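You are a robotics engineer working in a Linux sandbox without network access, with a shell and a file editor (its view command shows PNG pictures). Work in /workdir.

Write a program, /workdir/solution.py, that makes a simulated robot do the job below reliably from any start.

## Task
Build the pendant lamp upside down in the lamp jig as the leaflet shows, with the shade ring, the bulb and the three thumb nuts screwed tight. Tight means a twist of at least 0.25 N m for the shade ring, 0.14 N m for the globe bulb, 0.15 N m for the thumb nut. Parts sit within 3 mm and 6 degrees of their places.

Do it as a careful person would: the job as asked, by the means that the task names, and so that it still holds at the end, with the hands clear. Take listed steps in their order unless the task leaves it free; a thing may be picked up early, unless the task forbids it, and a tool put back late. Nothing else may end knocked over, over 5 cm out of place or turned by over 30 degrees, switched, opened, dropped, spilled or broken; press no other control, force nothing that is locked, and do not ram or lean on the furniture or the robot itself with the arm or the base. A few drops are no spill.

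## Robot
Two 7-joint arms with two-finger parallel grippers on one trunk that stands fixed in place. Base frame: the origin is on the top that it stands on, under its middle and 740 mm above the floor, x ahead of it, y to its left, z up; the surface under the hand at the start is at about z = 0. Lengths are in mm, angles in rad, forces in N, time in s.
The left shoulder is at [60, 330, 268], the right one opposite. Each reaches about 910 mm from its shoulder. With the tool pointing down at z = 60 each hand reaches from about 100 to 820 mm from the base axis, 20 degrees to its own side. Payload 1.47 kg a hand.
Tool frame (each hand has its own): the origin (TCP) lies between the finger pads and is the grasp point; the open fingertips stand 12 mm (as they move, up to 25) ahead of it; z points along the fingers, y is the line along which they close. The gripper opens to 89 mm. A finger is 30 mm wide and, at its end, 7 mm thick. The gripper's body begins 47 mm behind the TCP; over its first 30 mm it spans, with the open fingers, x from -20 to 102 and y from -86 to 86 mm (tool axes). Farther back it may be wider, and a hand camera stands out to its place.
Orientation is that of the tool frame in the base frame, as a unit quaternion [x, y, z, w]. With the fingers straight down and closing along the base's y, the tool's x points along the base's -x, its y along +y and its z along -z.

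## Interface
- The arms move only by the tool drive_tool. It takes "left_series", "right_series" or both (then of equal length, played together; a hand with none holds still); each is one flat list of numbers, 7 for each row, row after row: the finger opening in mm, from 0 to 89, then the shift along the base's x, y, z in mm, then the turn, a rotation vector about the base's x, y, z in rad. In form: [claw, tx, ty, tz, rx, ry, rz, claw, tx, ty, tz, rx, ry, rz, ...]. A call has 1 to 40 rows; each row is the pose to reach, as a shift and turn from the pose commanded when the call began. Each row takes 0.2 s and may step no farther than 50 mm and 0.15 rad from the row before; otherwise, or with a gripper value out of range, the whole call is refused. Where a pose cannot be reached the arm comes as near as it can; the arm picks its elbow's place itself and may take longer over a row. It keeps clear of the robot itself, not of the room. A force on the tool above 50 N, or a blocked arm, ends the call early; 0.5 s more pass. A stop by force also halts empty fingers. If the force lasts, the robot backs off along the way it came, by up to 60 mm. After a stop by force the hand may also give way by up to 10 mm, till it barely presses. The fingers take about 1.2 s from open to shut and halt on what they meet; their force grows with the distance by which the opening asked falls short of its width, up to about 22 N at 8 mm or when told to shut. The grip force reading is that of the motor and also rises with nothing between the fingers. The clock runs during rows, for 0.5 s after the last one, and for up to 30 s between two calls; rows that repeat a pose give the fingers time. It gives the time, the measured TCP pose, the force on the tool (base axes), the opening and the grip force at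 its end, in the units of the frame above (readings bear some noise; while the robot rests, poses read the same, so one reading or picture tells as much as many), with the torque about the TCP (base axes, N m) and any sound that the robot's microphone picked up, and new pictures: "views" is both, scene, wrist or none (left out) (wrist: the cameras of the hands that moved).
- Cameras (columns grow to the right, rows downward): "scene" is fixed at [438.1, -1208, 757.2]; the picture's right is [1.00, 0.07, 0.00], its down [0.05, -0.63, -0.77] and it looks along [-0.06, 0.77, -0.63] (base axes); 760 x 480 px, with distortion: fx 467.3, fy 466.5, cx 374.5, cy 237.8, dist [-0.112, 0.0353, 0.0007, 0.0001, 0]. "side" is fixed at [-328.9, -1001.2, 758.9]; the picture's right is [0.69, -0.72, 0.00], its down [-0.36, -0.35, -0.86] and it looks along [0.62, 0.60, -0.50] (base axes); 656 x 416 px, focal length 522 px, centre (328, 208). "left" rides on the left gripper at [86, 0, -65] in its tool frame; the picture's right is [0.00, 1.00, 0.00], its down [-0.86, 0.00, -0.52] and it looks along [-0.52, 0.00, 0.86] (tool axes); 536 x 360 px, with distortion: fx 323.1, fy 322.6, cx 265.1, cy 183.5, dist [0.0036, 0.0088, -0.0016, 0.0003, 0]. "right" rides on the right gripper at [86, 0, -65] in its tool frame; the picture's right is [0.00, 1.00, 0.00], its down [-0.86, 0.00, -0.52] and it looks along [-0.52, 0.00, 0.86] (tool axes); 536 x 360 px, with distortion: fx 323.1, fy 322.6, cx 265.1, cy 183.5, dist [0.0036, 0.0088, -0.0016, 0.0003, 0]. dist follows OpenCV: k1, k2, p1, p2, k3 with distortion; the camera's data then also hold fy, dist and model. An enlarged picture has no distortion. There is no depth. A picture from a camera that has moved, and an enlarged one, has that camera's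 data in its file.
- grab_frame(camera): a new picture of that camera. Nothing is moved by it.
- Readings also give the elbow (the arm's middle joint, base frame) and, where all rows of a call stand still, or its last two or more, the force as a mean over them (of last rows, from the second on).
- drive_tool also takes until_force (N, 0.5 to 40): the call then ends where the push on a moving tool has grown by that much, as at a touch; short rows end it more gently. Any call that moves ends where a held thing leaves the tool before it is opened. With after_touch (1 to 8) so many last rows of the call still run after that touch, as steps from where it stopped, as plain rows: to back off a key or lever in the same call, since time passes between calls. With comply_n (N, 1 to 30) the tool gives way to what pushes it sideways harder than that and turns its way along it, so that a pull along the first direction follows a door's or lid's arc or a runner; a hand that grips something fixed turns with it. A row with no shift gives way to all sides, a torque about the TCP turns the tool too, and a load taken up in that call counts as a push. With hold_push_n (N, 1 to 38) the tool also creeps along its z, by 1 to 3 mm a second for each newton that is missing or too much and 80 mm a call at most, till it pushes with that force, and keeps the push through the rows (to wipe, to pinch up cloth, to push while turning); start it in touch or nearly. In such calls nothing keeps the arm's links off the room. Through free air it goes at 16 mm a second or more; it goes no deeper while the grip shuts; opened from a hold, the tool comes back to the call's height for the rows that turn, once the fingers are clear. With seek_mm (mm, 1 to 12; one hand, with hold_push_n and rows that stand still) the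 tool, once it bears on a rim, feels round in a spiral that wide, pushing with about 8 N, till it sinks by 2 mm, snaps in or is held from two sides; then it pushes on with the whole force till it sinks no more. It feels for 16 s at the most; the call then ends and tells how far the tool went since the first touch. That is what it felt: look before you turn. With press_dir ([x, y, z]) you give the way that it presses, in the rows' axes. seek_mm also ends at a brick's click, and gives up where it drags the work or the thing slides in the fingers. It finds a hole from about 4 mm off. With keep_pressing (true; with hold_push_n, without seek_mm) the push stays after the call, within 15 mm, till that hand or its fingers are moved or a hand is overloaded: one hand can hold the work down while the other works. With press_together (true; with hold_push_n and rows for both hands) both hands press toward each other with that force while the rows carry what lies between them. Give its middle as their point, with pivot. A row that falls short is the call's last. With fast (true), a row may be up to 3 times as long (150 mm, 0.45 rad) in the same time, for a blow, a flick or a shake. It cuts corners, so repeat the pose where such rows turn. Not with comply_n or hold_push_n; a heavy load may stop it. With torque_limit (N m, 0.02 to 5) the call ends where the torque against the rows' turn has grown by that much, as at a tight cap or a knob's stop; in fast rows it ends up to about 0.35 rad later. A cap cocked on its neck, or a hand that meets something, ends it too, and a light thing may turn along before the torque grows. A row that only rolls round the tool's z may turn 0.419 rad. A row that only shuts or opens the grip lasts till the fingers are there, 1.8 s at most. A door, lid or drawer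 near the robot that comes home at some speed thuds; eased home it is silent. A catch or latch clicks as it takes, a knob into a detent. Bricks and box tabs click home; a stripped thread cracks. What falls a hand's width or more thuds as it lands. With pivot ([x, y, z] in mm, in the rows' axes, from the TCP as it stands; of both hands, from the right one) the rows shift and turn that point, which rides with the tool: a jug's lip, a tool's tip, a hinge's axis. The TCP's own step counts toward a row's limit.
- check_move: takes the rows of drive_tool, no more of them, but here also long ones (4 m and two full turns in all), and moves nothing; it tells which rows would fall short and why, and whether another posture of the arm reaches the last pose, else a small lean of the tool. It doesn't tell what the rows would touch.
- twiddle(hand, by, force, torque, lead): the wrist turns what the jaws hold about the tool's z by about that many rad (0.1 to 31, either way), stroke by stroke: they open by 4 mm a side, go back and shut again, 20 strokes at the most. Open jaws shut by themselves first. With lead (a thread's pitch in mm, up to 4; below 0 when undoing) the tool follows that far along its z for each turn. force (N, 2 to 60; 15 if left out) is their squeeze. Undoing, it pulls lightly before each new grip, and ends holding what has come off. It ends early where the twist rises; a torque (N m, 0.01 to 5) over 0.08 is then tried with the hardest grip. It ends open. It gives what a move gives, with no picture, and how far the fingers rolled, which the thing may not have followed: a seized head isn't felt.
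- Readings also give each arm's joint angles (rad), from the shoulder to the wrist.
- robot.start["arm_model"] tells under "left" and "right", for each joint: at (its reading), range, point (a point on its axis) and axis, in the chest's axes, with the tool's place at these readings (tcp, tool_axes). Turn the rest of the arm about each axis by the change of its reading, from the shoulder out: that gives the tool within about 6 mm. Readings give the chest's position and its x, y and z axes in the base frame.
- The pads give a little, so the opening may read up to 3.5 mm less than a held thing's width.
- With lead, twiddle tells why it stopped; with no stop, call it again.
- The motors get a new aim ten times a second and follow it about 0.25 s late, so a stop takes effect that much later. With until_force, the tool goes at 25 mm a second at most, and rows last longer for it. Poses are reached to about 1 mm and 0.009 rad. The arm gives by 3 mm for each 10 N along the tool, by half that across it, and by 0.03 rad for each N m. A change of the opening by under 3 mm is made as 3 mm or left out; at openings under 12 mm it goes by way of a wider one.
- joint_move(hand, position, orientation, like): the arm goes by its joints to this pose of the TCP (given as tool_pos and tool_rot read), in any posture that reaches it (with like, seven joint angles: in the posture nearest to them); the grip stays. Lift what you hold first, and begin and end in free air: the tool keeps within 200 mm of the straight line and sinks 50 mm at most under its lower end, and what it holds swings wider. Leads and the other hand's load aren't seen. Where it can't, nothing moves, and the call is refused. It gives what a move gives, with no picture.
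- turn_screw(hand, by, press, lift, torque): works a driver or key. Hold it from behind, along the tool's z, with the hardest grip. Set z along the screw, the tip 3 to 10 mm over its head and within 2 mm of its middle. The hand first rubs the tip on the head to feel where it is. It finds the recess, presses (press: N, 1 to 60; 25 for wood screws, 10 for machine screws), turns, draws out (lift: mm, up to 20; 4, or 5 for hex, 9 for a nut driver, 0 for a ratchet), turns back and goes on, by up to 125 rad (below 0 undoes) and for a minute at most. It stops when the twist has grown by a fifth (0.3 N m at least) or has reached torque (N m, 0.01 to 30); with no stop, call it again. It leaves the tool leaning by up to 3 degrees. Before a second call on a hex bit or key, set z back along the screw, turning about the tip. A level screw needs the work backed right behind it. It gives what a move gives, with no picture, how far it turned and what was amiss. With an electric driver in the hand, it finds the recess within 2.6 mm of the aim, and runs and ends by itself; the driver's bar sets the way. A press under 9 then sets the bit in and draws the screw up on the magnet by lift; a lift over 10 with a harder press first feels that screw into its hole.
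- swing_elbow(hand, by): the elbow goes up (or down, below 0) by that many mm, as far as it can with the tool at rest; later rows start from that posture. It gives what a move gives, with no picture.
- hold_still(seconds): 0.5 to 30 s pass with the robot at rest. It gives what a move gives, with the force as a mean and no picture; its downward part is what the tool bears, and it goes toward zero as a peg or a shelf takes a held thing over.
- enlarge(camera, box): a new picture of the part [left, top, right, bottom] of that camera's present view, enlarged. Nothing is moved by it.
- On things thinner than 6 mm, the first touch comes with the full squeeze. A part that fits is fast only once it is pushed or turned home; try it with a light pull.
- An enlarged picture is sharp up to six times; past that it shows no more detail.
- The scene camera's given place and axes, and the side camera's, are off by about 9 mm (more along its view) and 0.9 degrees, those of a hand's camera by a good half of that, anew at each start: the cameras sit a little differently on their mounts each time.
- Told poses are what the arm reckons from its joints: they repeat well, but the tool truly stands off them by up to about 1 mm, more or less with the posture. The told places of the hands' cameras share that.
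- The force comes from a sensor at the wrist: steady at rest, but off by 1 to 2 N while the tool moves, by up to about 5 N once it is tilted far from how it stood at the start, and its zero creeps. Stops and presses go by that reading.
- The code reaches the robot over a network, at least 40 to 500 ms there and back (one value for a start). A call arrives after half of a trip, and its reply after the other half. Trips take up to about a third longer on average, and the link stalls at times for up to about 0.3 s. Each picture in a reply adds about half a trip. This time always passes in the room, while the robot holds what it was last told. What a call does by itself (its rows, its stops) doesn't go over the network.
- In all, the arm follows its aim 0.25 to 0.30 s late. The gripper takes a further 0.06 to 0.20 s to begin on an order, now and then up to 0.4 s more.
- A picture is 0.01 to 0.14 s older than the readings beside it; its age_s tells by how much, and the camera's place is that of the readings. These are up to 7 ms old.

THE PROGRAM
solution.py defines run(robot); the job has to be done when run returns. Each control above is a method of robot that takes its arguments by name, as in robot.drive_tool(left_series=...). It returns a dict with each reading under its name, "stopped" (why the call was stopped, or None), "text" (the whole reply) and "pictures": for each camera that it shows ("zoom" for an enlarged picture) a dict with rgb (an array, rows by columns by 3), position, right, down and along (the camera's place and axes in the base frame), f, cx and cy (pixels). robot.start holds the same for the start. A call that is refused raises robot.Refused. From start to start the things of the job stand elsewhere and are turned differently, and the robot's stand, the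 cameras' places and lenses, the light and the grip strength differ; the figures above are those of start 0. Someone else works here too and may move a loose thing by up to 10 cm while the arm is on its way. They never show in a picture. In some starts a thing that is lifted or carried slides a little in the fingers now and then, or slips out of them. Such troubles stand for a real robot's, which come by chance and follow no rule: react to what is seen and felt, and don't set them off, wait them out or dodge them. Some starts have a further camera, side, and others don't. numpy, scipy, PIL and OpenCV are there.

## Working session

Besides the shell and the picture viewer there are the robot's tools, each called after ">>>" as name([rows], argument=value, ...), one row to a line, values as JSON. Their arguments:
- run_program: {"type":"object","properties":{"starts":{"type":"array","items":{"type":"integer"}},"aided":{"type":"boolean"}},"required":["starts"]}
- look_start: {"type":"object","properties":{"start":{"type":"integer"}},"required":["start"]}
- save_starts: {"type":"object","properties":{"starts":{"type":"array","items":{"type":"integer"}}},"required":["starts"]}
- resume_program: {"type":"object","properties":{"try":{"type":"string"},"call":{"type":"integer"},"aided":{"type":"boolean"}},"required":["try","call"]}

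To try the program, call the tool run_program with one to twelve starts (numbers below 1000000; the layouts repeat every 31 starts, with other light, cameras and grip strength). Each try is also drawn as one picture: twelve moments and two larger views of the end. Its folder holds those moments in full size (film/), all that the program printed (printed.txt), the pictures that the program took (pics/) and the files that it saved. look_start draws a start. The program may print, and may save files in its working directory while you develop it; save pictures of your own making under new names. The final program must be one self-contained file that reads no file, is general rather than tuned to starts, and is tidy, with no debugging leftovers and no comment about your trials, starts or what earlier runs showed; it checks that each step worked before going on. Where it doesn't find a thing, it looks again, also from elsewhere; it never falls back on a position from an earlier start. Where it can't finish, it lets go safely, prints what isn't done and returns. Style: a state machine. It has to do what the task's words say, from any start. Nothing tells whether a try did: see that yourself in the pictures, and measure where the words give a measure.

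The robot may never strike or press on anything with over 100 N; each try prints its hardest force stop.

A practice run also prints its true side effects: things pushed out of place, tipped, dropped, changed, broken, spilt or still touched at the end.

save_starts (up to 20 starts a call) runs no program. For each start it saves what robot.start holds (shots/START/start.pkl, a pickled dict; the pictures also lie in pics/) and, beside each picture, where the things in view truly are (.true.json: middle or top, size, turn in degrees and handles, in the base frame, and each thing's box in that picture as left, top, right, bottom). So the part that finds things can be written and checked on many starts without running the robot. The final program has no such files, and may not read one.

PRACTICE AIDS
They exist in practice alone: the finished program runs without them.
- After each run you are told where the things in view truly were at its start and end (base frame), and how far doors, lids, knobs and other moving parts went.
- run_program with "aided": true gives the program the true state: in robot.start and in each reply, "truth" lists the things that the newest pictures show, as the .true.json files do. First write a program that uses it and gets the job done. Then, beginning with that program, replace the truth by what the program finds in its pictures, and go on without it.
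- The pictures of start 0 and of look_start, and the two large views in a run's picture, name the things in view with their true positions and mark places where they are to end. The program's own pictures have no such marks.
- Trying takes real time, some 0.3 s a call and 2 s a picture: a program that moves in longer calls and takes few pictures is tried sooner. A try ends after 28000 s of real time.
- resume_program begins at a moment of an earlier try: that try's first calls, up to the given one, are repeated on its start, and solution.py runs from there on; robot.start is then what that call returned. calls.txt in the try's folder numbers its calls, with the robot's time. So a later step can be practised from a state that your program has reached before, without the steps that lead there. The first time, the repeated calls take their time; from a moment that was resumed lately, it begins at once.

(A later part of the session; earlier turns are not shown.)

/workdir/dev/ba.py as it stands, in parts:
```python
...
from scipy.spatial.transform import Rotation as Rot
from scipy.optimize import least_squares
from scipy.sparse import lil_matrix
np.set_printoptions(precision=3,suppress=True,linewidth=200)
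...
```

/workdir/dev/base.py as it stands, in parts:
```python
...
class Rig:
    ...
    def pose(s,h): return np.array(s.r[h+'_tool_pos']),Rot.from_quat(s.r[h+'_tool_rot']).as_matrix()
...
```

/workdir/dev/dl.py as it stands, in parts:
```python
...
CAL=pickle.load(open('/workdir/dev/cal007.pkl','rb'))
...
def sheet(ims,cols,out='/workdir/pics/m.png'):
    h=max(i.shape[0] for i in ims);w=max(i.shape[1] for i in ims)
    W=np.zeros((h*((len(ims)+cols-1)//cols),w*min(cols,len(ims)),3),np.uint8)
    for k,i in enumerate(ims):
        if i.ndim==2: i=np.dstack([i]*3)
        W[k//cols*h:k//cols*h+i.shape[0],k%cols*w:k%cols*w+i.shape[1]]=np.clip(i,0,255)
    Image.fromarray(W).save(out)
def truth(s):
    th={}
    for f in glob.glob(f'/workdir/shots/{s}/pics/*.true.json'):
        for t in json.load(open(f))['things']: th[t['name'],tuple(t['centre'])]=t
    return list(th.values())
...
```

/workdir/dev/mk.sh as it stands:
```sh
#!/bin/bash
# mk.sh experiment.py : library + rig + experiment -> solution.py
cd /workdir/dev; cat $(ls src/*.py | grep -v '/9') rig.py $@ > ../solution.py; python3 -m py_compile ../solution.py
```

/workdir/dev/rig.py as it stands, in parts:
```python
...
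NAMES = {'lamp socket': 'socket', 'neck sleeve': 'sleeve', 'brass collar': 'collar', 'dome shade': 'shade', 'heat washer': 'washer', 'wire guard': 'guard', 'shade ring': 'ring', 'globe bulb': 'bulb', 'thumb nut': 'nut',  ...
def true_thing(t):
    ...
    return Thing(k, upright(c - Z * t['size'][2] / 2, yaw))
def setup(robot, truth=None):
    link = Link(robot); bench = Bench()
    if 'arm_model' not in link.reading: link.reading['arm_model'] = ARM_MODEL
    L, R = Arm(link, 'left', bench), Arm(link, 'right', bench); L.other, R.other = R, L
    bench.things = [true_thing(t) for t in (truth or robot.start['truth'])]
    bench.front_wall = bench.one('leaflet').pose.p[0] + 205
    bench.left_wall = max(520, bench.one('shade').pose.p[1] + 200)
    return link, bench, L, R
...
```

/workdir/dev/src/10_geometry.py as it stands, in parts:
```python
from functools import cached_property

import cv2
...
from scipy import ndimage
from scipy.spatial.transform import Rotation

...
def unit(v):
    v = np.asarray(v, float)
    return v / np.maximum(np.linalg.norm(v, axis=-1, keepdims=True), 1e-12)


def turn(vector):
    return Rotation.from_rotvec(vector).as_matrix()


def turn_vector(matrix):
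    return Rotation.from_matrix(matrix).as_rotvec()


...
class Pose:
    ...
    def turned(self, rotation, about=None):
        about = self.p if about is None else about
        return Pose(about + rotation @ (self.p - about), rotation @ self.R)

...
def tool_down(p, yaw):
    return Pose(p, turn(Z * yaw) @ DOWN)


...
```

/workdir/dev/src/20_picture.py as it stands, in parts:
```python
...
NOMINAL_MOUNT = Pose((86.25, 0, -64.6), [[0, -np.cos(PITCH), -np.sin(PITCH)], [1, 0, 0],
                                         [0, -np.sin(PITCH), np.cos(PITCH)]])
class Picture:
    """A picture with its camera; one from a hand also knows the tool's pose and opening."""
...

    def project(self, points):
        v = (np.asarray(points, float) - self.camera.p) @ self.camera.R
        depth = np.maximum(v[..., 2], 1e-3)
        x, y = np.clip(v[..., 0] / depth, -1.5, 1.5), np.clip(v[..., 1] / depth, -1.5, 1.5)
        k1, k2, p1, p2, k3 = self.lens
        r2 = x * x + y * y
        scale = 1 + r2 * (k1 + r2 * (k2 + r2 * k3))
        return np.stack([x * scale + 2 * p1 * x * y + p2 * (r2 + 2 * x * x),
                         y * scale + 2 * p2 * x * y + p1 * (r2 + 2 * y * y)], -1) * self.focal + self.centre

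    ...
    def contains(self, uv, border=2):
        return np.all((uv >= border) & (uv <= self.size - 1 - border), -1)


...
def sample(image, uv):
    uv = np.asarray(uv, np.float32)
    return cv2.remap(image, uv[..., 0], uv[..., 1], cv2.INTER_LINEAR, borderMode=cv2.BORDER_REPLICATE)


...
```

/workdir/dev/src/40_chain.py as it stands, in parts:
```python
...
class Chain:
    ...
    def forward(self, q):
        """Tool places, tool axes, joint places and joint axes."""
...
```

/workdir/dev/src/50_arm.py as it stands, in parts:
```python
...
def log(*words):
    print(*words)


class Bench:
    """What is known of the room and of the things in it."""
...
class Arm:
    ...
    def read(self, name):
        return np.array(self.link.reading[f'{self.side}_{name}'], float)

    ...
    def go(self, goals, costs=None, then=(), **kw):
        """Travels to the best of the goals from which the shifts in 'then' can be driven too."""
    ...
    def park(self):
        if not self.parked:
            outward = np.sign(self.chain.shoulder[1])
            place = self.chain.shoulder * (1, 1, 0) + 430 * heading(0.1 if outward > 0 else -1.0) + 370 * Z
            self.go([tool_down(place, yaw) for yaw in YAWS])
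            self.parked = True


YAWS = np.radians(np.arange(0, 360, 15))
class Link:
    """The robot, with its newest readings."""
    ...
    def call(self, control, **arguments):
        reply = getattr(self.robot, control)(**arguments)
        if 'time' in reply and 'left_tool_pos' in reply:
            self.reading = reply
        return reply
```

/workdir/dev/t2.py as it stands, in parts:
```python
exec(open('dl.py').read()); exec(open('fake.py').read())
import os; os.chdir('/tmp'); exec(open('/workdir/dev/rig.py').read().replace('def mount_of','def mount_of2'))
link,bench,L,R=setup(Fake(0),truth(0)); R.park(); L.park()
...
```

```bash
cd /workdir; python3 - <<'E'
exec(open('dev/dl.py').read())
st=pickle.load(open('shots/0/start.pkl','rb'))
print(np.array(st['arm_model']['left']['range']).T); print(st.keys()); print({k:(v if k!='rgb' else v.shape) for k,v in st['pictures']['left'].items()})
for s in (9,13,10,15,19,25,30):
    print(s,[(t['centre'],t['yaw'],t['tilt']) for t in truth(s) if t['name']=='lamp socket'],[(t['centre'],t['yaw']) for t in truth(s) if t['name'] in('lamp leaflet','socket block')])
E
cat > dev/e13.py <<'E'
import time
def run(robot):
    t0=time.time()
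    link=Link(robot); bench=Bench(); L,R=Arm(link,'left',bench),Arm(link,'right',bench); L.other,R.other=R,L
    bench.left_wall=max(520,L.pose.p[1]+140); bench.front_wall=650
    out=[]
    def station(a,x,y):
        a.go([tool_down((x,y,330),w) for w in YAWS]); q=a.joints; p=a.pose
        rolls=np.array([-2.36,-0.79,0.79,2.36])*(1 if q[6]<0 else -1); sense=a.chain.forward(q)[3][0,6,2]
        for r in rolls:
            k=q.copy(); k[6]=r; g=p.turned(turn(Z*(r-q[6])*sense))
            link.call('joint_move',hand=a.side,position=g.p.tolist(),orientation=Rotation.from_matrix(g.R).as_quat().tolist(),like=k.tolist())
            d=link.call('grab_frame',camera=a.side)['pictures'][a.side]; out.append((a.side,dict(d),a.pose.p,a.gap)); log('real',time.time()-t0)
    station(R,360,-560); station(L,360,330); station(R,360,-250); R.park(); station(L,360,60)
    pickle.dump(out,open('survey.pkl','wb'))
E
dev/mk.sh e13.py
```

```text
[[-3.05 -2.02 -3.05 -0.05 -3.05 -1.66 -3.05]
 [ 3.05  2.06  3.05  3.16  3.05  3.11  3.05]]
dict_keys(['stopped', 'text', 'time', 'left_tool_pos', 'left_tool_rot', 'left_force', 'left_moment', 'left_finger_gap', 'left_gripper_force', 'left_joint angles', 'left_elbow', 'right_tool_pos', 'right_tool_rot', 'right_force', 'right_moment', 'right_finger_gap', 'right_gripper_force', 'right_joint angles', 'right_elbow', 'chest position', 'chest axes', 'pictures', 'arm_model'])
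{'position': array([376.1,  30.2, 419.5]), 'right': array([ 0.,  1., -0.]), 'down': array([ 0.85, -0.  ,  0.52]), 'along': array([ 0.52, -0.  , -0.85]), 'f': 323.1, 'cx': 265.1, 'cy': 183.5, 'fy': 322.6, 'dist': array([ 0.  ,  0.01, -0.  ,  0.  ,  0.  ]), 'model': 'radial', 'age_s': 0.025, 'rgb': (360, 536, 3)}
9 [([555.0, -184.0, 31.0], 100.0, 55)] [([679.0, -127.0, 133.0], -89.0), ([475.0, -263.0, 19.0], -85.0)]
13 [([566.0, -278.0, 36.0], 89.0, 46)] [([679.0, -150.0, 133.0], -89.0), ([485.0, -310.0, 19.0], -90.0)]
10 [([527.0, -205.0, 23.0], -114.0, 94)] [([672.0, -168.0, 133.0], -89.0), ([485.0, -312.0, 19.0], -91.0)]
15 [([556.0, -132.0, 24.0], -7.0, 95)] [([487.0, -295.0, 19.0], -91.0), ([674.0, -150.0, 133.0], -90.0)]
19 [([365.0, -210.0, 23.0], 60.0, 96)] [([483.0, -299.0, 19.0], -62.0), ([661.0, -123.0, 133.0], -90.0)]
25 [([421.0, -235.0, 24.0], -12.0, 95)] [([485.0, -310.0, 19.0], -90.0), ([652.0, -156.0, 133.0], -92.0)]
30 [([381.0, -358.0, 23.0], 103.0, 96)] [([660.0, -130.0, 133.0], -90.0), ([495.0, -265.0, 19.0], -75.0)]
```

>>> run_program(starts=[0,1,2,3,4,7,9,10,12,13,15,16])

```text
start 0: the program ran to its end; ended at 45 s after 37 calls; force stops 0; side effects: none; picture: runs/027_start0/film.png
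truly, at the start (base frame, mm): lamp socket middle [387.0, -407.0, 51.0], turned -43.0 degrees; neck sleeve middle [492.0, -92.0, 16.0], turned -145.0 degrees; brass collar middle [132.0, -182.0, 6.0], turned -63.0 degrees; dome shade middle [530.0, 261.0, 47.0], turned -130.0 degrees; heat washer middle [384.0, -11.0, 17.0], turned -72.0 degrees; wire guard middle [572.0, -631.0, 34.0], turned 39.0 degrees; shade ring middle [241.0, 95.0, 7.0], turned -123.0 degrees; globe bulb middle [311.0, -187.0, 20.0], turned 36.0 degrees; thumb nut middle [345.0, -131.0, 8.0], turned 23.0 degrees; thumb nut middle [319.0, -385.0, 8.0], turned 21.0 degrees; thumb nut middle [483.0, -176.0, 8.0], turned 51.0 degrees; socket block middle [485.0, -310.0, 19.0], turned -90.0 degrees; washer rest middle [384.0, -11.0, 8.0], turned -72.0 degrees; lamp leaflet middle [663.0, -188.0, 133.0], turned -87.0 degrees
truly, at the end (base frame, mm): lamp socket middle [387.0, -407.0, 51.0], turned -43.0 degrees; neck sleeve middle [492.0, -92.0, 16.0], turned -145.0 degrees; brass collar middle [132.0, -182.0, 6.0], turned -63.0 degrees; dome shade middle [530.0, 261.0, 47.0], turned -130.0 degrees; heat washer middle [384.0, -11.0, 17.0], turned -72.0 degrees; wire guard middle [572.0, -631.0, 34.0], turned 39.0 degrees; shade ring middle [241.0, 95.0, 7.0], turned -123.0 degrees; globe bulb middle [311.0, -187.0, 20.0], turned 36.0 degrees; thumb nut middle [345.0, -131.0, 8.0], turned 23.0 degrees; thumb nut middle [319.0, -385.0, 8.0], turned 21.0 degrees; thumb nut middle [483.0, -176.0, 8.0], turned 51.0 degrees; washer rest middle [384.0, -11.0, 8.0], turned -72.0 degrees

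start 1: the program ran to its end; ended at 46 s after 37 calls; force stops 0; side effects: none; picture: runs/027_start1/film.png
truly, at the start (base frame, mm): lamp socket middle [502.0, -183.0, 51.0], turned -158.0 degrees; neck sleeve middle [327.0, -411.0, 16.0], turned 162.0 degrees; brass collar middle [502.0, -27.0, 6.0], turned 9.0 degrees; dome shade middle [512.0, 290.0, 47.0], turned -158.0 degrees; heat washer middle [382.0, 32.0, 17.0], turned -110.0 degrees; wire guard middle [409.0, -668.0, 34.0], turned -149.0 degrees; shade ring middle [247.0, -192.0, 7.0], turned 172.0 degrees; globe bulb middle [466.0, -468.0, 20.0], turned -167.0 degrees; thumb nut middle [302.0, -75.0, 8.0], turned 166.0 degrees; thumb nut middle [150.0, 46.0, 8.0], turned 26.0 degrees; thumb nut middle [231.0, -323.0, 8.0], turned -87.0 degrees; washer rest middle [382.0, 32.0, 8.0], turned -110.0 degrees; lamp leaflet middle [674.0, -150.0, 133.0], turned -90.0 degrees; socket block middle [485.0, -310.0, 19.0], turned -90.0 degrees
truly, at the end (base frame, mm): lamp socket middle [502.0, -183.0, 51.0], turned -158.0 degrees; neck sleeve middle [327.0, -411.0, 16.0], turned 162.0 degrees; brass collar middle [502.0, -27.0, 6.0], turned 9.0 degrees; dome shade middle [512.0, 290.0, 47.0], turned -158.0 degrees; heat washer middle [382.0, 32.0, 17.0], turned -110.0 degrees; wire guard middle [409.0, -668.0, 34.0], turned -149.0 degrees; shade ring middle [247.0, -192.0, 7.0], turned 172.0 degrees; globe bulb middle [466.0, -468.0, 20.0], turned -167.0 degrees; thumb nut middle [302.0, -75.0, 8.0], turned 166.0 degrees; thumb nut middle [150.0, 46.0, 8.0], turned 26.0 degrees; thumb nut middle [231.0, -323.0, 8.0], turned -87.0 degrees; washer rest middle [382.0, 32.0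, 8.0], turned -110.0 degrees; lamp leaflet middle [674.0, -150.0, 133.0], turned -90.0 degrees

start 2: the program ran to its end; ended at 49 s after 37 calls; force stops 0; side effects: none; picture: runs/027_start2/film.png
truly, at the start (base frame, mm): lamp socket middle [512.0, -194.0, 51.0], turned -126.0 degrees; neck sleeve middle [314.0, -227.0, 16.0], turned -125.0 degrees; brass collar middle [163.0, 20.0, 6.0], turned 68.0 degrees; dome shade middle [540.0, 258.0, 47.0], turned -170.0 degrees; heat washer middle [386.0, -6.0, 17.0], turned -76.0 degrees; wire guard middle [512.0, -582.0, 34.0], turned 10.0 degrees; shade ring middle [515.0, -29.0, 7.0], turned 130.0 degrees; globe bulb middle [387.0, -403.0, 20.0], turned -112.0 degrees; thumb nut middle [253.0, 97.0, 8.0], turned -40.0 degrees; thumb nut middle [246.0, -411.0, 8.0], turned -171.0 degrees; thumb nut middle [259.0, -66.0, 8.0], turned -53.0 degrees; socket block middle [485.0, -310.0, 19.0], turned -90.0 degrees; lamp leaflet middle [674.0, -150.0, 133.0], turned -90.0 degrees; washer rest middle [386.0, -6.0, 8.0], turned -76.0 degrees
truly, at the end (base frame, mm): lamp socket middle [512.0, -194.0, 51.0], turned -126.0 degrees; neck sleeve middle [314.0, -227.0, 16.0], turned -125.0 degrees; brass collar middle [163.0, 20.0, 6.0], turned 68.0 degrees; dome shade middle [540.0, 258.0, 47.0], turned -170.0 degrees; heat washer middle [386.0, -6.0, 17.0], turned -76.0 degrees; wire guard middle [512.0, -582.0, 34.0], turned 10.0 degrees; shade ring middle [515.0, -29.0, 7.0], turned 130.0 degrees; globe bulb middle [387.0, -403.0, 20.0], turned -112.0 degrees; thumb nut middle [253.0, 97.0, 8.0], turned -40.0 degrees; thumb nut middle [246.0, -411.0, 8.0], turned -171.0 degrees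; thumb nut middle [259.0, -66.0, 8.0], turned -53.0 degrees; washer rest middle [386.0, -6.0, 8.0], turned -76.0 degrees; lamp leaflet middle [674.0, -150.0, 133.0], turned -90.0 degrees

start 3: the program ran to its end; ended at 51 s after 37 calls; force stops 0; side effects: none; picture: runs/027_start3/film.png
truly, at the start (base frame, mm): lamp socket middle [346.0, -406.0, 51.0], turned -2.0 degrees; neck sleeve middle [465.0, 3.0, 16.0], turned 21.0 degrees; brass collar middle [223.0, -62.0, 6.0], turned -178.0 degrees; dome shade middle [557.0, 316.0, 47.0], turned 140.0 degrees; heat washer middle [329.0, 38.0, 17.0], turned -87.0 degrees; wire guard middle [561.0, -603.0, 34.0], turned -94.0 degrees; shade ring middle [478.0, -99.0, 7.0], turned -64.0 degrees; globe bulb middle [354.0, -219.0, 20.0], turned -21.0 degrees; thumb nut middle [468.0, -179.0, 8.0], turned 81.0 degrees; thumb nut middle [375.0, -334.0, 8.0], turned -17.0 degrees; thumb nut middle [276.0, -122.0, 8.0], turned 36.0 degrees; socket block middle [485.0, -310.0, 19.0], turned -90.0 degrees; washer rest middle [329.0, 38.0, 8.0], turned -87.0 degrees; lamp leaflet middle [674.0, -150.0, 133.0], turned -90.0 degrees
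truly, at the end (base frame, mm): lamp socket middle [346.0, -406.0, 51.0], turned -2.0 degrees; neck sleeve middle [465.0, 3.0, 16.0], turned 21.0 degrees; brass collar middle [223.0, -62.0, 6.0], turned -178.0 degrees; dome shade middle [557.0, 316.0, 47.0], turned 140.0 degrees; heat washer middle [329.0, 38.0, 17.0], turned -87.0 degrees; wire guard middle [561.0, -603.0, 34.0], turned -94.0 degrees; shade ring middle [478.0, -99.0, 7.0], turned -64.0 degrees; globe bulb middle [354.0, -219.0, 20.0], turned -21.0 degrees; thumb nut middle [468.0, -179.0, 8.0], turned 81.0 degrees; thumb nut middle [375.0, -334.0, 8.0], turned -17.0 degrees; thumb nut middle [276.0, -122.0, 8.0], turned 36.0 degrees; washer rest middle [329.0, 38.0, 8.0], turned -87.0 degrees; lamp leaflet middle [674.0, -150.0, 133.0], turned -90.0 degrees

start 4: the program ran to its end; ended at 62 s after 37 calls; force stops 0; side effects: none; picture: runs/027_start4/film.png
truly, at the start (base frame, mm): lamp socket middle [166.0, 77.0, 51.0], turned -134.0 degrees; neck sleeve middle [247.0, 484.0, 16.0], turned 7.0 degrees; brass collar middle [152.0, 259.0, 6.0], turned -151.0 degrees; dome shade middle [424.0, 696.0, 47.0], turned 17.0 degrees; heat washer middle [420.0, 408.0, 17.0], turned -94.0 degrees; wire guard middle [424.0, -212.0, 34.0], turned 106.0 degrees; shade ring middle [518.0, 270.0, 7.0], turned -172.0 degrees; globe bulb middle [256.0, 228.0, 20.0], turned 5.0 degrees; thumb nut middle [341.0, 217.0, 8.0], turned -95.0 degrees; thumb nut middle [343.0, 279.0, 8.0], turned -155.0 degrees; thumb nut middle [553.0, 94.0, 8.0], turned -100.0 degrees; socket block middle [485.0, 90.0, 19.0], turned -90.0 degrees; washer rest middle [420.0, 408.0, 8.0], turned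 -94.0 degrees; lamp leaflet middle [678.0, 255.0, 133.0], turned -90.0 degrees
truly, at the end (base frame, mm): lamp socket middle [166.0, 77.0, 51.0], turned -134.0 degrees; neck sleeve middle [247.0, 484.0, 16.0], turned 7.0 degrees; brass collar middle [152.0, 259.0, 6.0], turned -151.0 degrees; dome shade middle [424.0, 696.0, 47.0], turned 17.0 degrees; heat washer middle [420.0, 408.0, 17.0], turned -94.0 degrees; wire guard middle [424.0, -212.0, 34.0], turned 106.0 degrees; shade ring middle [518.0, 270.0, 7.0], turned -172.0 degrees; globe bulb middle [256.0, 228.0, 20.0], turned 5.0 degrees; thumb nut middle [341.0, 217.0, 8.0], turned -95.0 degrees; thumb nut middle [343.0, 279.0, 8.0], turned -155.0 degrees; thumb nut middle [553.0, 94.0, 8.0], turned -100.0 degrees; socket block middle [485.0, 90.0, 19.0], turned -90.0 degrees; valve block middle [435.0, -890.0, 14.0], turned -90.0 degrees; lamp leaflet middle [678.0, 255.0, 133.0], turned -90.0 degrees

start 7: the program ran to its end; ended at 52 s after 37 calls; force stops 0; side effects: none; picture: runs/027_start7/film.png
truly, at the start (base frame, mm): lamp socket middle [353.0, -376.0, 51.0], turned 1.0 degrees; neck sleeve middle [211.0, 26.0, 16.0], turned -131.0 degrees; brass collar middle [200.0, -150.0, 6.0], turned -50.0 degrees; dome shade middle [502.0, 248.0, 47.0], turned -93.0 degrees; heat washer middle [359.0, 15.0, 17.0], turned -70.0 degrees; wire guard middle [506.0, -532.0, 34.0], turned 96.0 degrees; shade ring middle [477.0, -119.0, 7.0], turned -71.0 degrees; globe bulb middle [334.0, -200.0, 20.0], turned 0.0 degrees; thumb nut middle [121.0, -181.0, 8.0], turned 180.0 degrees; thumb nut middle [536.0, -24.0, 8.0], turned 7.0 degrees; thumb nut middle [390.0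, -267.0, 8.0], turned 70.0 degrees; washer rest middle [359.0, 15.0, 8.0], turned -70.0 degrees; socket block middle [485.0, -310.0, 19.0], turned -90.0 degrees; lamp leaflet middle [679.0, -145.0, 133.0], turned -89.0 degrees
truly, at the end (base frame, mm): lamp socket middle [353.0, -376.0, 51.0], turned 1.0 degrees; neck sleeve middle [211.0, 26.0, 16.0], turned -131.0 degrees; brass collar middle [200.0, -150.0, 6.0], turned -50.0 degrees; dome shade middle [502.0, 248.0, 47.0], turned -93.0 degrees; heat washer middle [359.0, 15.0, 17.0], turned -70.0 degrees; wire guard middle [506.0, -532.0, 34.0], turned 96.0 degrees; shade ring middle [477.0, -119.0, 7.0], turned -71.0 degrees; globe bulb middle [334.0, -200.0, 20.0], turned 0.0 degrees; thumb nut middle [121.0, -181.0, 8.0], turned 180.0 degrees; thumb nut middle [536.0, -24.0, 8.0], turned 7.0 degrees; thumb nut middle [390.0, -267.0, 8.0], turned 70.0 degrees; washer rest middle [359.0, 15.0, 8.0], turned -70.0 degrees; lamp leaflet middle [679.0, -145.0, 133.0], turned -89.0 degrees

start 9: the program ran to its end; ended at 48 s after 37 calls; force stops 0; side effects: none; picture: runs/027_start9/film.png
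truly, at the start (base frame, mm): lamp socket middle [555.0, -184.0, 31.0], turned 100.0 degrees; neck sleeve middle [483.0, -71.0, 16.0], turned 90.0 degrees; brass collar middle [158.0, 38.0, 6.0], turned 61.0 degrees; dome shade middle [475.0, 240.0, 47.0], turned -171.0 degrees; heat washer middle [380.0, 40.0, 17.0], turned -102.0 degrees; wire guard middle [383.0, -489.0, 34.0], turned 82.0 degrees; shade ring middle [331.0, -90.0, 7.0], turned 11.0 degrees; globe bulb middle [266.0, -363.0, 20.0], turned -82.0 degrees; thumb nut middle [368.0, -267.0, 8.0], turned 44.0 degrees; thumb nut middle [229.0, -53.0, 8.0], turned 144.0 degrees; thumb nut middle [245.0, -108.0, 8.0], turned 63.0 degrees; washer rest middle [380.0, 40.0, 8.0], turned -102.0 degrees; lamp leaflet middle [679.0, -127.0, 133.0], turned -89.0 degrees; socket block middle [475.0, -263.0, 19.0], turned -85.0 degrees
truly, at the end (base frame, mm): lamp socket middle [555.0, -184.0, 31.0], turned 100.0 degrees; neck sleeve middle [483.0, -71.0, 16.0], turned 90.0 degrees; brass collar middle [158.0, 38.0, 6.0], turned 61.0 degrees; dome shade middle [475.0, 240.0, 47.0], turned -171.0 degrees; heat washer middle [380.0, 40.0, 17.0], turned -102.0 degrees; wire guard middle [383.0, -489.0, 34.0], turned 82.0 degrees; shade ring middle [331.0, -90.0, 7.0], turned 11.0 degrees; globe bulb middle [266.0, -363.0, 20.0], turned -82.0 degrees; thumb nut middle [368.0, -267.0, 8.0], turned 44.0 degrees; thumb nut middle [229.0, -53.0, 8.0], turned 144.0 degrees; thumb nut middle [245.0, -108.0, 8.0], turned 63.0 degrees; washer rest middle [380.0, 40.0, 8.0], turned -102.0 degrees; lamp leaflet middle [679.0, -127.0, 133.0], turned -89.0 degrees

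start 10: the program ran to its end; ended at 61 s after 37 calls; force stops 0; side effects: none; picture: runs/027_start10/film.png
truly, at the start (base frame, mm): lamp socket middle [527.0, -205.0, 23.0], turned -114.0 degrees; neck sleeve middle [439.0, 38.0, 16.0], turned -3.0 degrees; brass collar middle [304.0, -277.0, 6.0], turned -16.0 degrees; dome shade middle [480.0, 237.0, 47.0], turned 79.0 degrees; heat washer middle [261.0, -98.0, 17.0], turned -113.0 degrees; wire guard middle [515.0, -561.0, 34.0], turned -5.0 degrees; shade ring middle [280.0, 9.0, 7.0], turned 51.0 degrees; globe bulb middle [361.0, -397.0, 20.0], turned -23.0 degrees; thumb nut middle [243.0, -475.0, 8.0], turned -30.0 degrees; thumb nut middle [529.0, -136.0, 8.0], turned 168.0 degrees; thumb nut middle [175.0, -384.0, 8.0], turned -30.0 degrees; lamp leaflet middle [672.0, -168.0, 133.0], turned -89.0 degrees; socket block middle [485.0, -312.0, 19.0], turned -91.0 degrees; washer rest middle [261.0, -98.0, 8.0], turned -113.0 degrees
truly, at the end (base frame, mm): lamp socket middle [527.0, -205.0, 23.0], turned -114.0 degrees; neck sleeve middle [439.0, 38.0, 16.0], turned -3.0 degrees; brass collar middle [304.0, -277.0, 6.0], turned -16.0 degrees; dome shade middle [480.0, 237.0, 47.0], turned 79.0 degrees; heat washer middle [261.0, -98.0, 17.0], turned -113.0 degrees; wire guard middle [515.0, -561.0, 34.0], turned -5.0 degrees; shade ring middle [280.0, 9.0, 7.0], turned 51.0 degrees; globe bulb middle [361.0, -397.0, 20.0], turned -23.0 degrees; thumb nut middle [243.0, -475.0, 8.0], turned -30.0 degrees; thumb nut middle [529.0, -136.0, 8.0], turned 168.0 degrees; thumb nut middle [175.0, -384.0, 8.0], turned -30.0 degrees; washer rest middle [261.0, -98.0,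 8.0], turned -113.0 degrees

start 12: the program ran to its end; ended at 53 s after 37 calls; force stops 0; side effects: none; picture: runs/027_start12/film.png
truly, at the start (base frame, mm): lamp socket middle [257.0, -343.0, 51.0], turned -154.0 degrees; neck sleeve middle [180.0, -88.0, 16.0], turned 162.0 degrees; brass collar middle [279.0, -138.0, 6.0], turned -99.0 degrees; dome shade middle [457.0, 285.0, 47.0], turned -135.0 degrees; heat washer middle [377.0, 26.0, 17.0], turned -102.0 degrees; wire guard middle [510.0, -548.0, 34.0], turned -12.0 degrees; shade ring middle [482.0, -185.0, 7.0], turned 174.0 degrees; globe bulb middle [284.0, -236.0, 20.0], turned 90.0 degrees; thumb nut middle [241.0, 20.0, 8.0], turned 131.0 degrees; thumb nut middle [340.0, -368.0, 8.0], turned 82.0 degrees; thumb nut middle [327.0, -495.0, 8.0], turned -5.0 degrees; washer rest middle [377.0, 26.0, 8.0], turned -102.0 degrees; lamp leaflet middle [659.0, -133.0, 133.0], turned -95.0 degrees; socket block middle [485.0, -310.0, 19.0], turned -90.0 degrees
truly, at the end (base frame, mm): lamp socket middle [257.0, -343.0, 51.0], turned -154.0 degrees; neck sleeve middle [180.0, -88.0, 16.0], turned 162.0 degrees; brass collar middle [279.0, -138.0, 6.0], turned -99.0 degrees; dome shade middle [457.0, 285.0, 47.0], turned -135.0 degrees; heat washer middle [377.0, 26.0, 17.0], turned -102.0 degrees; wire guard middle [510.0, -548.0, 34.0], turned -12.0 degrees; shade ring middle [482.0, -185.0, 7.0], turned 174.0 degrees; globe bulb middle [284.0, -236.0, 20.0], turned 90.0 degrees; thumb nut middle [241.0, 20.0, 8.0], turned 131.0 degrees; thumb nut middle [340.0, -368.0, 8.0], turned 82.0 degrees; thumb nut middle [327.0, -495.0, 8.0], turned -5.0 degrees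; washer rest middle [377.0, 26.0, 8.0], turned -102.0 degrees; lamp leaflet middle [659.0, -133.0, 133.0], turned -95.0 degrees

start 13: the program ran to its end; ended at 55 s after 37 calls; force stops 0; side effects: none; picture: runs/027_start13/film.png
truly, at the start (base frame, mm): lamp socket middle [566.0, -278.0, 36.0], turned 89.0 degrees; neck sleeve middle [194.0, 82.0, 16.0], turned 105.0 degrees; brass collar middle [255.0, -194.0, 6.0], turned -55.0 degrees; dome shade middle [495.0, 233.0, 47.0], turned -69.0 degrees; heat washer middle [346.0, 7.0, 17.0], turned -56.0 degrees; wire guard middle [577.0, -581.0, 34.0], turned 25.0 degrees; shade ring middle [394.0, -248.0, 7.0], turned -13.0 degrees; globe bulb middle [418.0, -339.0, 20.0], turned -15.0 degrees; thumb nut middle [278.0, -89.0, 8.0], turned -124.0 degrees; thumb nut middle [152.0, -78.0, 8.0], turned -96.0 degrees; thumb nut middle [278.0, -264.0, 8.0], turned -156.0 degrees; washer rest middle [346.0, 7.0, 8.0], turned -56.0 degrees; lamp leaflet middle [679.0, -150.0, 133.0], turned -89.0 degrees; socket block middle [485.0, -310.0, 19.0], turned -90.0 degrees
truly, at the end (base frame, mm): lamp socket middle [566.0, -278.0, 36.0], turned 89.0 degrees; neck sleeve middle [194.0, 82.0, 16.0], turned 105.0 degrees; brass collar middle [255.0, -194.0, 6.0], turned -55.0 degrees; dome shade middle [495.0, 233.0, 47.0], turned -69.0 degrees; heat washer middle [346.0, 7.0, 17.0], turned -56.0 degrees; wire guard middle [577.0, -581.0, 34.0], turned 25.0 degrees; shade ring middle [394.0, -248.0, 7.0], turned -13.0 degrees; globe bulb middle [418.0, -339.0, 20.0], turned -15.0 degrees; thumb nut middle [278.0, -89.0, 8.0], turned -124.0 degrees; thumb nut middle [152.0, -78.0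, 8.0], turned -96.0 degrees; thumb nut middle [278.0, -264.0, 8.0], turned -156.0 degrees; washer rest middle [346.0, 7.0, 8.0], turned -56.0 degrees; lamp leaflet middle [679.0, -150.0, 133.0], turned -89.0 degrees

start 15: the program ran to its end; ended at 54 s after 37 calls; force stops 0; side effects: none; picture: runs/027_start15/film.png
truly, at the start (base frame, mm): lamp socket middle [556.0, -132.0, 24.0], turned -7.0 degrees; neck sleeve middle [315.0, -146.0, 16.0], turned -167.0 degrees; brass collar middle [367.0, -272.0, 6.0], turned -90.0 degrees; dome shade middle [432.0, 283.0, 47.0], turned -94.0 degrees; heat washer middle [271.0, -31.0, 17.0], turned -82.0 degrees; wire guard middle [289.0, -583.0, 34.0], turned -107.0 degrees; shade ring middle [313.0, 86.0, 7.0], turned -109.0 degrees; globe bulb middle [246.0, -300.0, 20.0], turned 154.0 degrees; thumb nut middle [433.0, 8.0, 8.0], turned -156.0 degrees; thumb nut middle [321.0, -409.0, 8.0], turned -106.0 degrees; thumb nut middle [546.0, -417.0, 8.0], turned 116.0 degrees; socket block middle [487.0, -295.0, 19.0], turned -91.0 degrees; lamp leaflet middle [674.0, -150.0, 133.0], turned -90.0 degrees; washer rest middle [271.0, -31.0, 8.0], turned -82.0 degrees
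truly, at the end (base frame, mm): lamp socket middle [556.0, -132.0, 24.0], turned -7.0 degrees; neck sleeve middle [315.0, -146.0, 16.0], turned -167.0 degrees; brass collar middle [367.0, -272.0, 6.0], turned -90.0 degrees; dome shade middle [432.0, 283.0, 47.0], turned -94.0 degrees; heat washer middle [271.0, -31.0, 17.0], turned -82.0 degrees; wire guard middle [289.0, -583.0, 34.0], turned -107.0 degrees; shade ring middle [313.0, 86.0, 7.0], turned -109.0 degrees; globe bulb middle [246.0, -300.0, 20.0], turned 154.0 degrees; thumb nut middle [433.0, 8.0, 8.0], turned -156.0 degrees; thumb nut middle [321.0, -409.0, 8.0], turned -106.0 degrees; thumb nut middle [546.0, -417.0, 8.0], turned 116.0 degrees; washer rest middle [271.0, -31.0, 8.0], turned -82.0 degrees; lamp leaflet middle [674.0, -150.0, 133.0], turned -90.0 degrees

start 16: the program ran to its end; ended at 50 s after 37 calls; force stops 0; side effects: none; picture: runs/027_start16/film.png
truly, at the start (base frame, mm): lamp socket middle [199.0, -172.0, 51.0], turned 98.0 degrees; neck sleeve middle [208.0, 156.0, 16.0], turned 66.0 degrees; brass collar middle [387.0, -125.0, 6.0], turned 0.0 degrees; dome shade middle [436.0, 282.0, 47.0], turned 153.0 degrees; heat washer middle [232.0, 41.0, 17.0], turned -116.0 degrees; wire guard middle [353.0, -568.0, 34.0], turned 149.0 degrees; shade ring middle [393.0, 16.0, 7.0], turned -137.0 degrees; globe bulb middle [299.0, -331.0, 20.0], turned 0.0 degrees; thumb nut middle [239.0, -69.0, 8.0], turned -120.0 degrees; thumb nut middle [280.0, -261.0, 8.0], turned 156.0 degrees; thumb nut middle [383.0, -191.0, 8.0], turned -51.0 degrees; lamp leaflet middle [563.0, -178.0, 133.0], turned -88.0 degrees; socket block middle [385.0,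 -310.0, 19.0], turned -90.0 degrees; washer rest middle [232.0, 41.0, 8.0], turned -116.0 degrees
truly, at the end (base frame, mm): lamp socket middle [199.0, -172.0, 51.0], turned 98.0 degrees; brass collar middle [387.0, -125.0, 6.0], turned 0.0 degrees; dome shade middle [436.0, 282.0, 47.0], turned 153.0 degrees; heat washer middle [232.0, 41.0, 17.0], turned -116.0 degrees; wire guard middle [353.0, -568.0, 34.0], turned 149.0 degrees; shade ring middle [393.0, 16.0, 7.0], turned -137.0 degrees; globe bulb middle [299.0, -331.0, 20.0], turned 0.0 degrees; thumb nut middle [239.0, -69.0, 8.0], turned -120.0 degrees; thumb nut middle [280.0, -261.0, 8.0], turned 156.0 degrees; thumb nut middle [383.0, -191.0, 8.0], turned -51.0 degrees; washer rest middle [232.0, 41.0, 8.0], turned -116.0 degrees; lamp leaflet middle [563.0, -178.0, 133.0], turned -88.0 degrees
```

```bash
cd /workdir; tail -n 8 runs/027_start0/log.txt | cut -c1-150; tail -qn1 runs/027_*/log.txt; stat -c '%y %n' runs/027_*/solution.py | cut -c12-19,36-
```

```text
  #30 37.2 joint l p[359.6,58.5,329.3] F[0.3,0.2,-0.1] M[-0.02,0.04,0.0] g88.8/0.0  
real 112.5219316482544
  #32 39.9 joint l p[360.2,58.7,329.6] F[0.3,0.1,0.0] M[-0.02,0.05,0.0] g88.8/0.1  
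real 122.11617040634155
  #34 42.5 joint l p[359.4,58.6,329.4] F[-0.2,0.2,0.0] M[-0.02,-0.02,0.0] g88.8/0.0  
real 131.29075717926025
  #36 45.2 joint l p[359.2,58.5,329.7] F[0.1,0.3,-0.2] M[-0.05,0.02,0.0] g88.8/0.1  
real 140.4132056236267
real 140.4132056236267
real 148.76898074150085
real 189.18081283569336
real 165.19305729866028
real 176.34475088119507
real 170.81749606132507
real 148.30751490592957
real 155.27188062667847
real 158.1203339099884
real 181.77265524864197
real 163.52039694786072
real 152.294016122818
13:47:31 runs/027_start0/solution.py
13:48:28 runs/027_start1/solution.py
13:48:26 runs/027_start10/solution.py
13:47:55 runs/027_start12/solution.py
13:48:27 runs/027_start13/solution.py
13:48:24 runs/027_start15/solution.py
13:47:30 runs/027_start16/solution.py
13:47:56 runs/027_start2/solution.py
13:47:58 runs/027_start3/solution.py
13:47:33 runs/027_start4/solution.py
13:47:56 runs/027_start7/solution.py
13:47:30 runs/027_start9/solution.py
```

```bash
cd /workdir
cat > dev/src/25_mount.py <<'E'


# ---------------------------------------------------------------------------
# Where a hand's camera truly sits, from the outline of its own fingers
# ---------------------------------------------------------------------------

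FINGER_LINES = [((15.5, 2.8, 10.37), (15.5, 6.3, 10.37), 5, Z), ((15.5, 7.31, 8.37), (15.5, 7.31, -2.63), 14, Y),
                ((7.68, 14.14, -9), (7.68, 14.14, -26), 28, Y), ((12, -0.06, 10.97), (-11, -0.06, 10.97), 20, Z),
                ((-14.54, -0.06, 6), (-14.54, -0.06, -18), 28, -X)]


def camera_mount(pictures):
    """The camera's pose in the tool frame, from several pictures taken with the fingers wide open."""
    lens, rows = pictures[0], []
    for side, (start, end, count, outward) in product((1, -1), FINGER_LINES):
        line = np.linspace(start, end, count) + Y * lens.opening / 2
        rows += [np.array([point, unit(line[-1] - line[0]), outward]) * (1, side, 1) for point in line]
    points, tangents, outwards = np.transpose(rows, (1, 0, 2))
    grey = cv2.GaussianBlur(np.mean([p.rgb.mean(2) for p in pictures], 0).astype(np.float32), (0, 0), 0.7)

    def mount(x):
        return Pose(NOMINAL_MOUNT.p + 5 * x[:3], turn(0.008 * x[3:6]) @ NOMINAL_MOUNT.R)

    def pixels(x, places=points):
        return lens.project(places, mount(x))

    def normals(x):
        across = unit(pixels(x, points + 0.1 * tangents) - pixels(x))[:, ::-1] * (1, -1)
        return across * np.sign((across * (pixels(x, points + 0.1 * outwards) - pixels(x))).sum(1, keepdims=True))

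    def slopes(x, reach):
        offsets = np.arange(-reach, reach + 0.01, 0.25)
        lines = pixels(x)[:, None] + offsets[:, None] * normals(x)[:, None]
        return offsets, np.gradient(sample(grey, lines), axis=1) * lens.contains(lines, 3)

    x = np.zeros(7)
    offsets, slope = slopes(x, 45)
    moves = np.column_stack([((pixels(way) - pixels(x)) * normals(x)).sum(1) for way in np.eye(7)])
    tries = np.random.default_rng(0).standard_normal((20000, 7))
    index = np.clip((tries @ moves.T - offsets[0]) * 4, 0, len(offsets) - 1).astype(int)
    x = tries[ndimage.gaussian_filter1d(np.tanh(slope), 6, axis=1)[np.arange(len(points)), index].sum(1).argmax()]
    for reach in (6, 4, 3, 3):
        offsets, slope = slopes(x, reach)
        weights = np.maximum(slope - 0.6 * slope.max(1, keepdims=True), 0) + 1e-9
        across, clear = normals(x), (slope.max(1) > 0.8) & lens.contains(pixels(x), 5)
        found = pixels(x) + across * (weights @ offsets / weights.sum(1))[:, None]
        x = least_squares(lambda x: np.append((((pixels(x) - found) * across).sum(1) + 0.3 * x[6])[clear] / 0.2, x),
                          x, loss='soft_l1').x
    return mount(x)
E
python3 - <<'E'
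import re
p='/workdir/dev/src/10_geometry.py'; s=open(p).read()
s=s.replace("from functools import cached_property\n","from enum import Enum, auto\nfrom functools import cached_property\nfrom itertools import product\n").replace("from scipy.spatial","from scipy.optimize import least_squares\nfrom scipy.spatial")
open(p,'w').write(s)
p='/workdir/dev/src/20_picture.py'; s=open(p).read()
s=s.replace("""    def project(self, points):
        v = (np.asarray(points, float) - self.camera.p) @ self.camera.R
""","""    def project(self, points, camera=None):
        camera = camera or self.camera
        v = (np.asarray(points, float) - camera.p) @ camera.R
""")
open(p,'w').write(s)
E
cat >> dev/dl.py <<'E'
SURV=[0,1,2,3,4,7,9,10,12,13,15,16]
def survey(s,cal=True):
    raw=pickle.load(open(glob.glob(f'/workdir/runs/*_start{s}/survey.pkl')[0],'rb')); out=[]
    for h in('right','left'):
        P=[Picture(d,p,NOMINAL_MOUNT,g) for a,d,p,g in raw if a==h]
        m=camera_mount(P) if cal else NOMINAL_MOUNT
        out+=[Picture(d,p,m,g) for a,d,p,g in raw if a==h]
        for p in out[-len(P):]: p.side=h; p.m=m
    return out
E
python3 - <<'E'
exec(open('/workdir/dev/dl.py').read())
for s in SURV:
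    t=time.time();P=survey(s)
    for p in (P[0],P[-1]):
        c=np.r_[p.m.p-NOMINAL_MOUNT.p,1000*turn_vector(p.m.R@NOMINAL_MOUNT.R.T)]
        k=(s,p.side,'cam'); print(s,p.side,c,(c-CAL[k]*[1,1,1,1e3,1e3,1e3]) if k in CAL else '')
print(time.time()-t)
E
```

```text
0 right [  3.02   0.63 -12.2   -4.77  -3.27   1.06] [ 0.1  -0.67 -0.51 -0.68  1.09 -0.03]
0 left [ 1.47 -2.53 -3.79 -7.56  6.03 -5.69] [-0.09 -1.16 -1.12 -3.09  0.89 -4.26]
1 right [ 5.16 -4.34 -8.46  1.62 -7.45 -2.89] [-0.03 -0.13  0.47  0.54  1.25 -1.22]
1 left [ 3.6   3.61 -6.51 -1.31 14.46 -7.59] [ 0.15 -0.28 -0.44 -0.82  0.19 -0.11]
2 right [-0.72 -1.26  9.38 -3.42 -1.98  4.17] [-0.24  0.17  9.18  1.59  3.83  3.52]
2 left [ 2.84  3.71  6.39 -1.71 -4.45 -4.18] [ 0.12 -0.57  0.19 -1.64  1.91 -1.45]
3 right [ 1.39  0.57  2.34 -4.07 -1.84  5.69] [-0.05 -0.19  0.16  1.14 -1.24  1.31]
3 left [-1.14  5.08 -1.12  5.49  3.44  7.72] [-0.29 -0.88 -0.07 -2.49  1.3  -1.17]
4 right [-0.97  1.8  10.34 -7.67  7.07  3.53] 
4 left [ 3.66 -0.05 -0.02 -8.71  4.58 -6.74] 
7 right [ 0.13 -7.13  1.36  3.76  0.22  0.25] [-0.4   0.01  0.2   0.68  1.67 -0.67]
7 left [-1.61  3.01 -0.47  2.63  0.03 -2.89] [-0.09 -0.85  0.11 -2.7  -0.35 -1.78]
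9 right [-6.25 -3.86 10.93  2.25 -4.26  3.31] 
9 left [-2.19 -4.34  0.32 -1.8  -2.46 -6.87] 
10 right [ 1.05  2.61  0.81 -0.87  1.55  0.85] 
10 left [ 0.15  4.82 -6.86 -7.88 -5.16  0.27] 
12 right [-0.67  4.4  -4.22  0.2  -4.91  6.62] [-0.19 -0.12 -1.66  1.14  2.82 -0.78]
12 left [-1.21 -2.87  1.82 -7.3   3.21  2.  ] [ 0.72 -0.13  0.9  -2.54  0.35  2.26]
13 right [0.8  3.16 2.52 2.44 1.49 4.11] 
13 left [ 1.51 -1.71 -2.01 -4.77  5.14 -7.16] 
15 right [ 3.33  0.7  -1.75  5.09  0.11  0.97] 
15 left [ -2.53  -0.25   0.1    4.1  -11.03  -0.33] 
16 right [ 1.02  1.76 -4.51 -7.2  -3.41 -5.54] 
16 left [-5.93  1.4   2.08  4.77 -5.21  1.06] 
0.210801362991333
```

```bash
cd /workdir; cat >> dev/dl.py <<'E'
_r=open('/workdir/dev/rig.py').read(); exec(_r[_r.index('NAMES ='):_r.index('def setup')])
def true_things(s): return [true_thing(t) for t in truth(s) if t['name'] in NAMES]
E
python3 - <<'E'
exec(open('/workdir/dev/dl.py').read())
ims=[]
for s in (9,13,10,15,4,16):
    P=survey(s); x=np.arange(760,40,-2.); y=np.arange(460,-800,-2.)+(400 if s==4 else 0); G=np.stack(np.broadcast_arrays(x[:,None],y[None],15.),-1)
    st=[]
    for p in P:
        uv=p.project(G); ok=p.contains(uv)&(((G-p.camera.p)@p.camera.axis)>50); im=sample(p.rgb,uv).astype(float); 
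        fm=np.zeros((360,536),np.uint8)
        for so in p.fingers[0].shape.solids: cv2.fillConvexPoly(fm,cv2.convexHull(p.project(p.tool(so.hull)).astype(np.int32)),1)
        ok&=sample(cv2.dilate(fm,np.ones((15,15))),uv)==0
        ok&=np.linalg.norm((G-p.camera.p)[...,:2],axis=-1)<450
        im[~ok]=np.nan; st.append(im*110/np.median(p.rgb))
    import warnings; warnings.simplefilter('ignore')
    ims.append(np.nan_to_num(np.nanmedian(st,0)))
sheet(ims,2)
E
```

```text
(no output)
```

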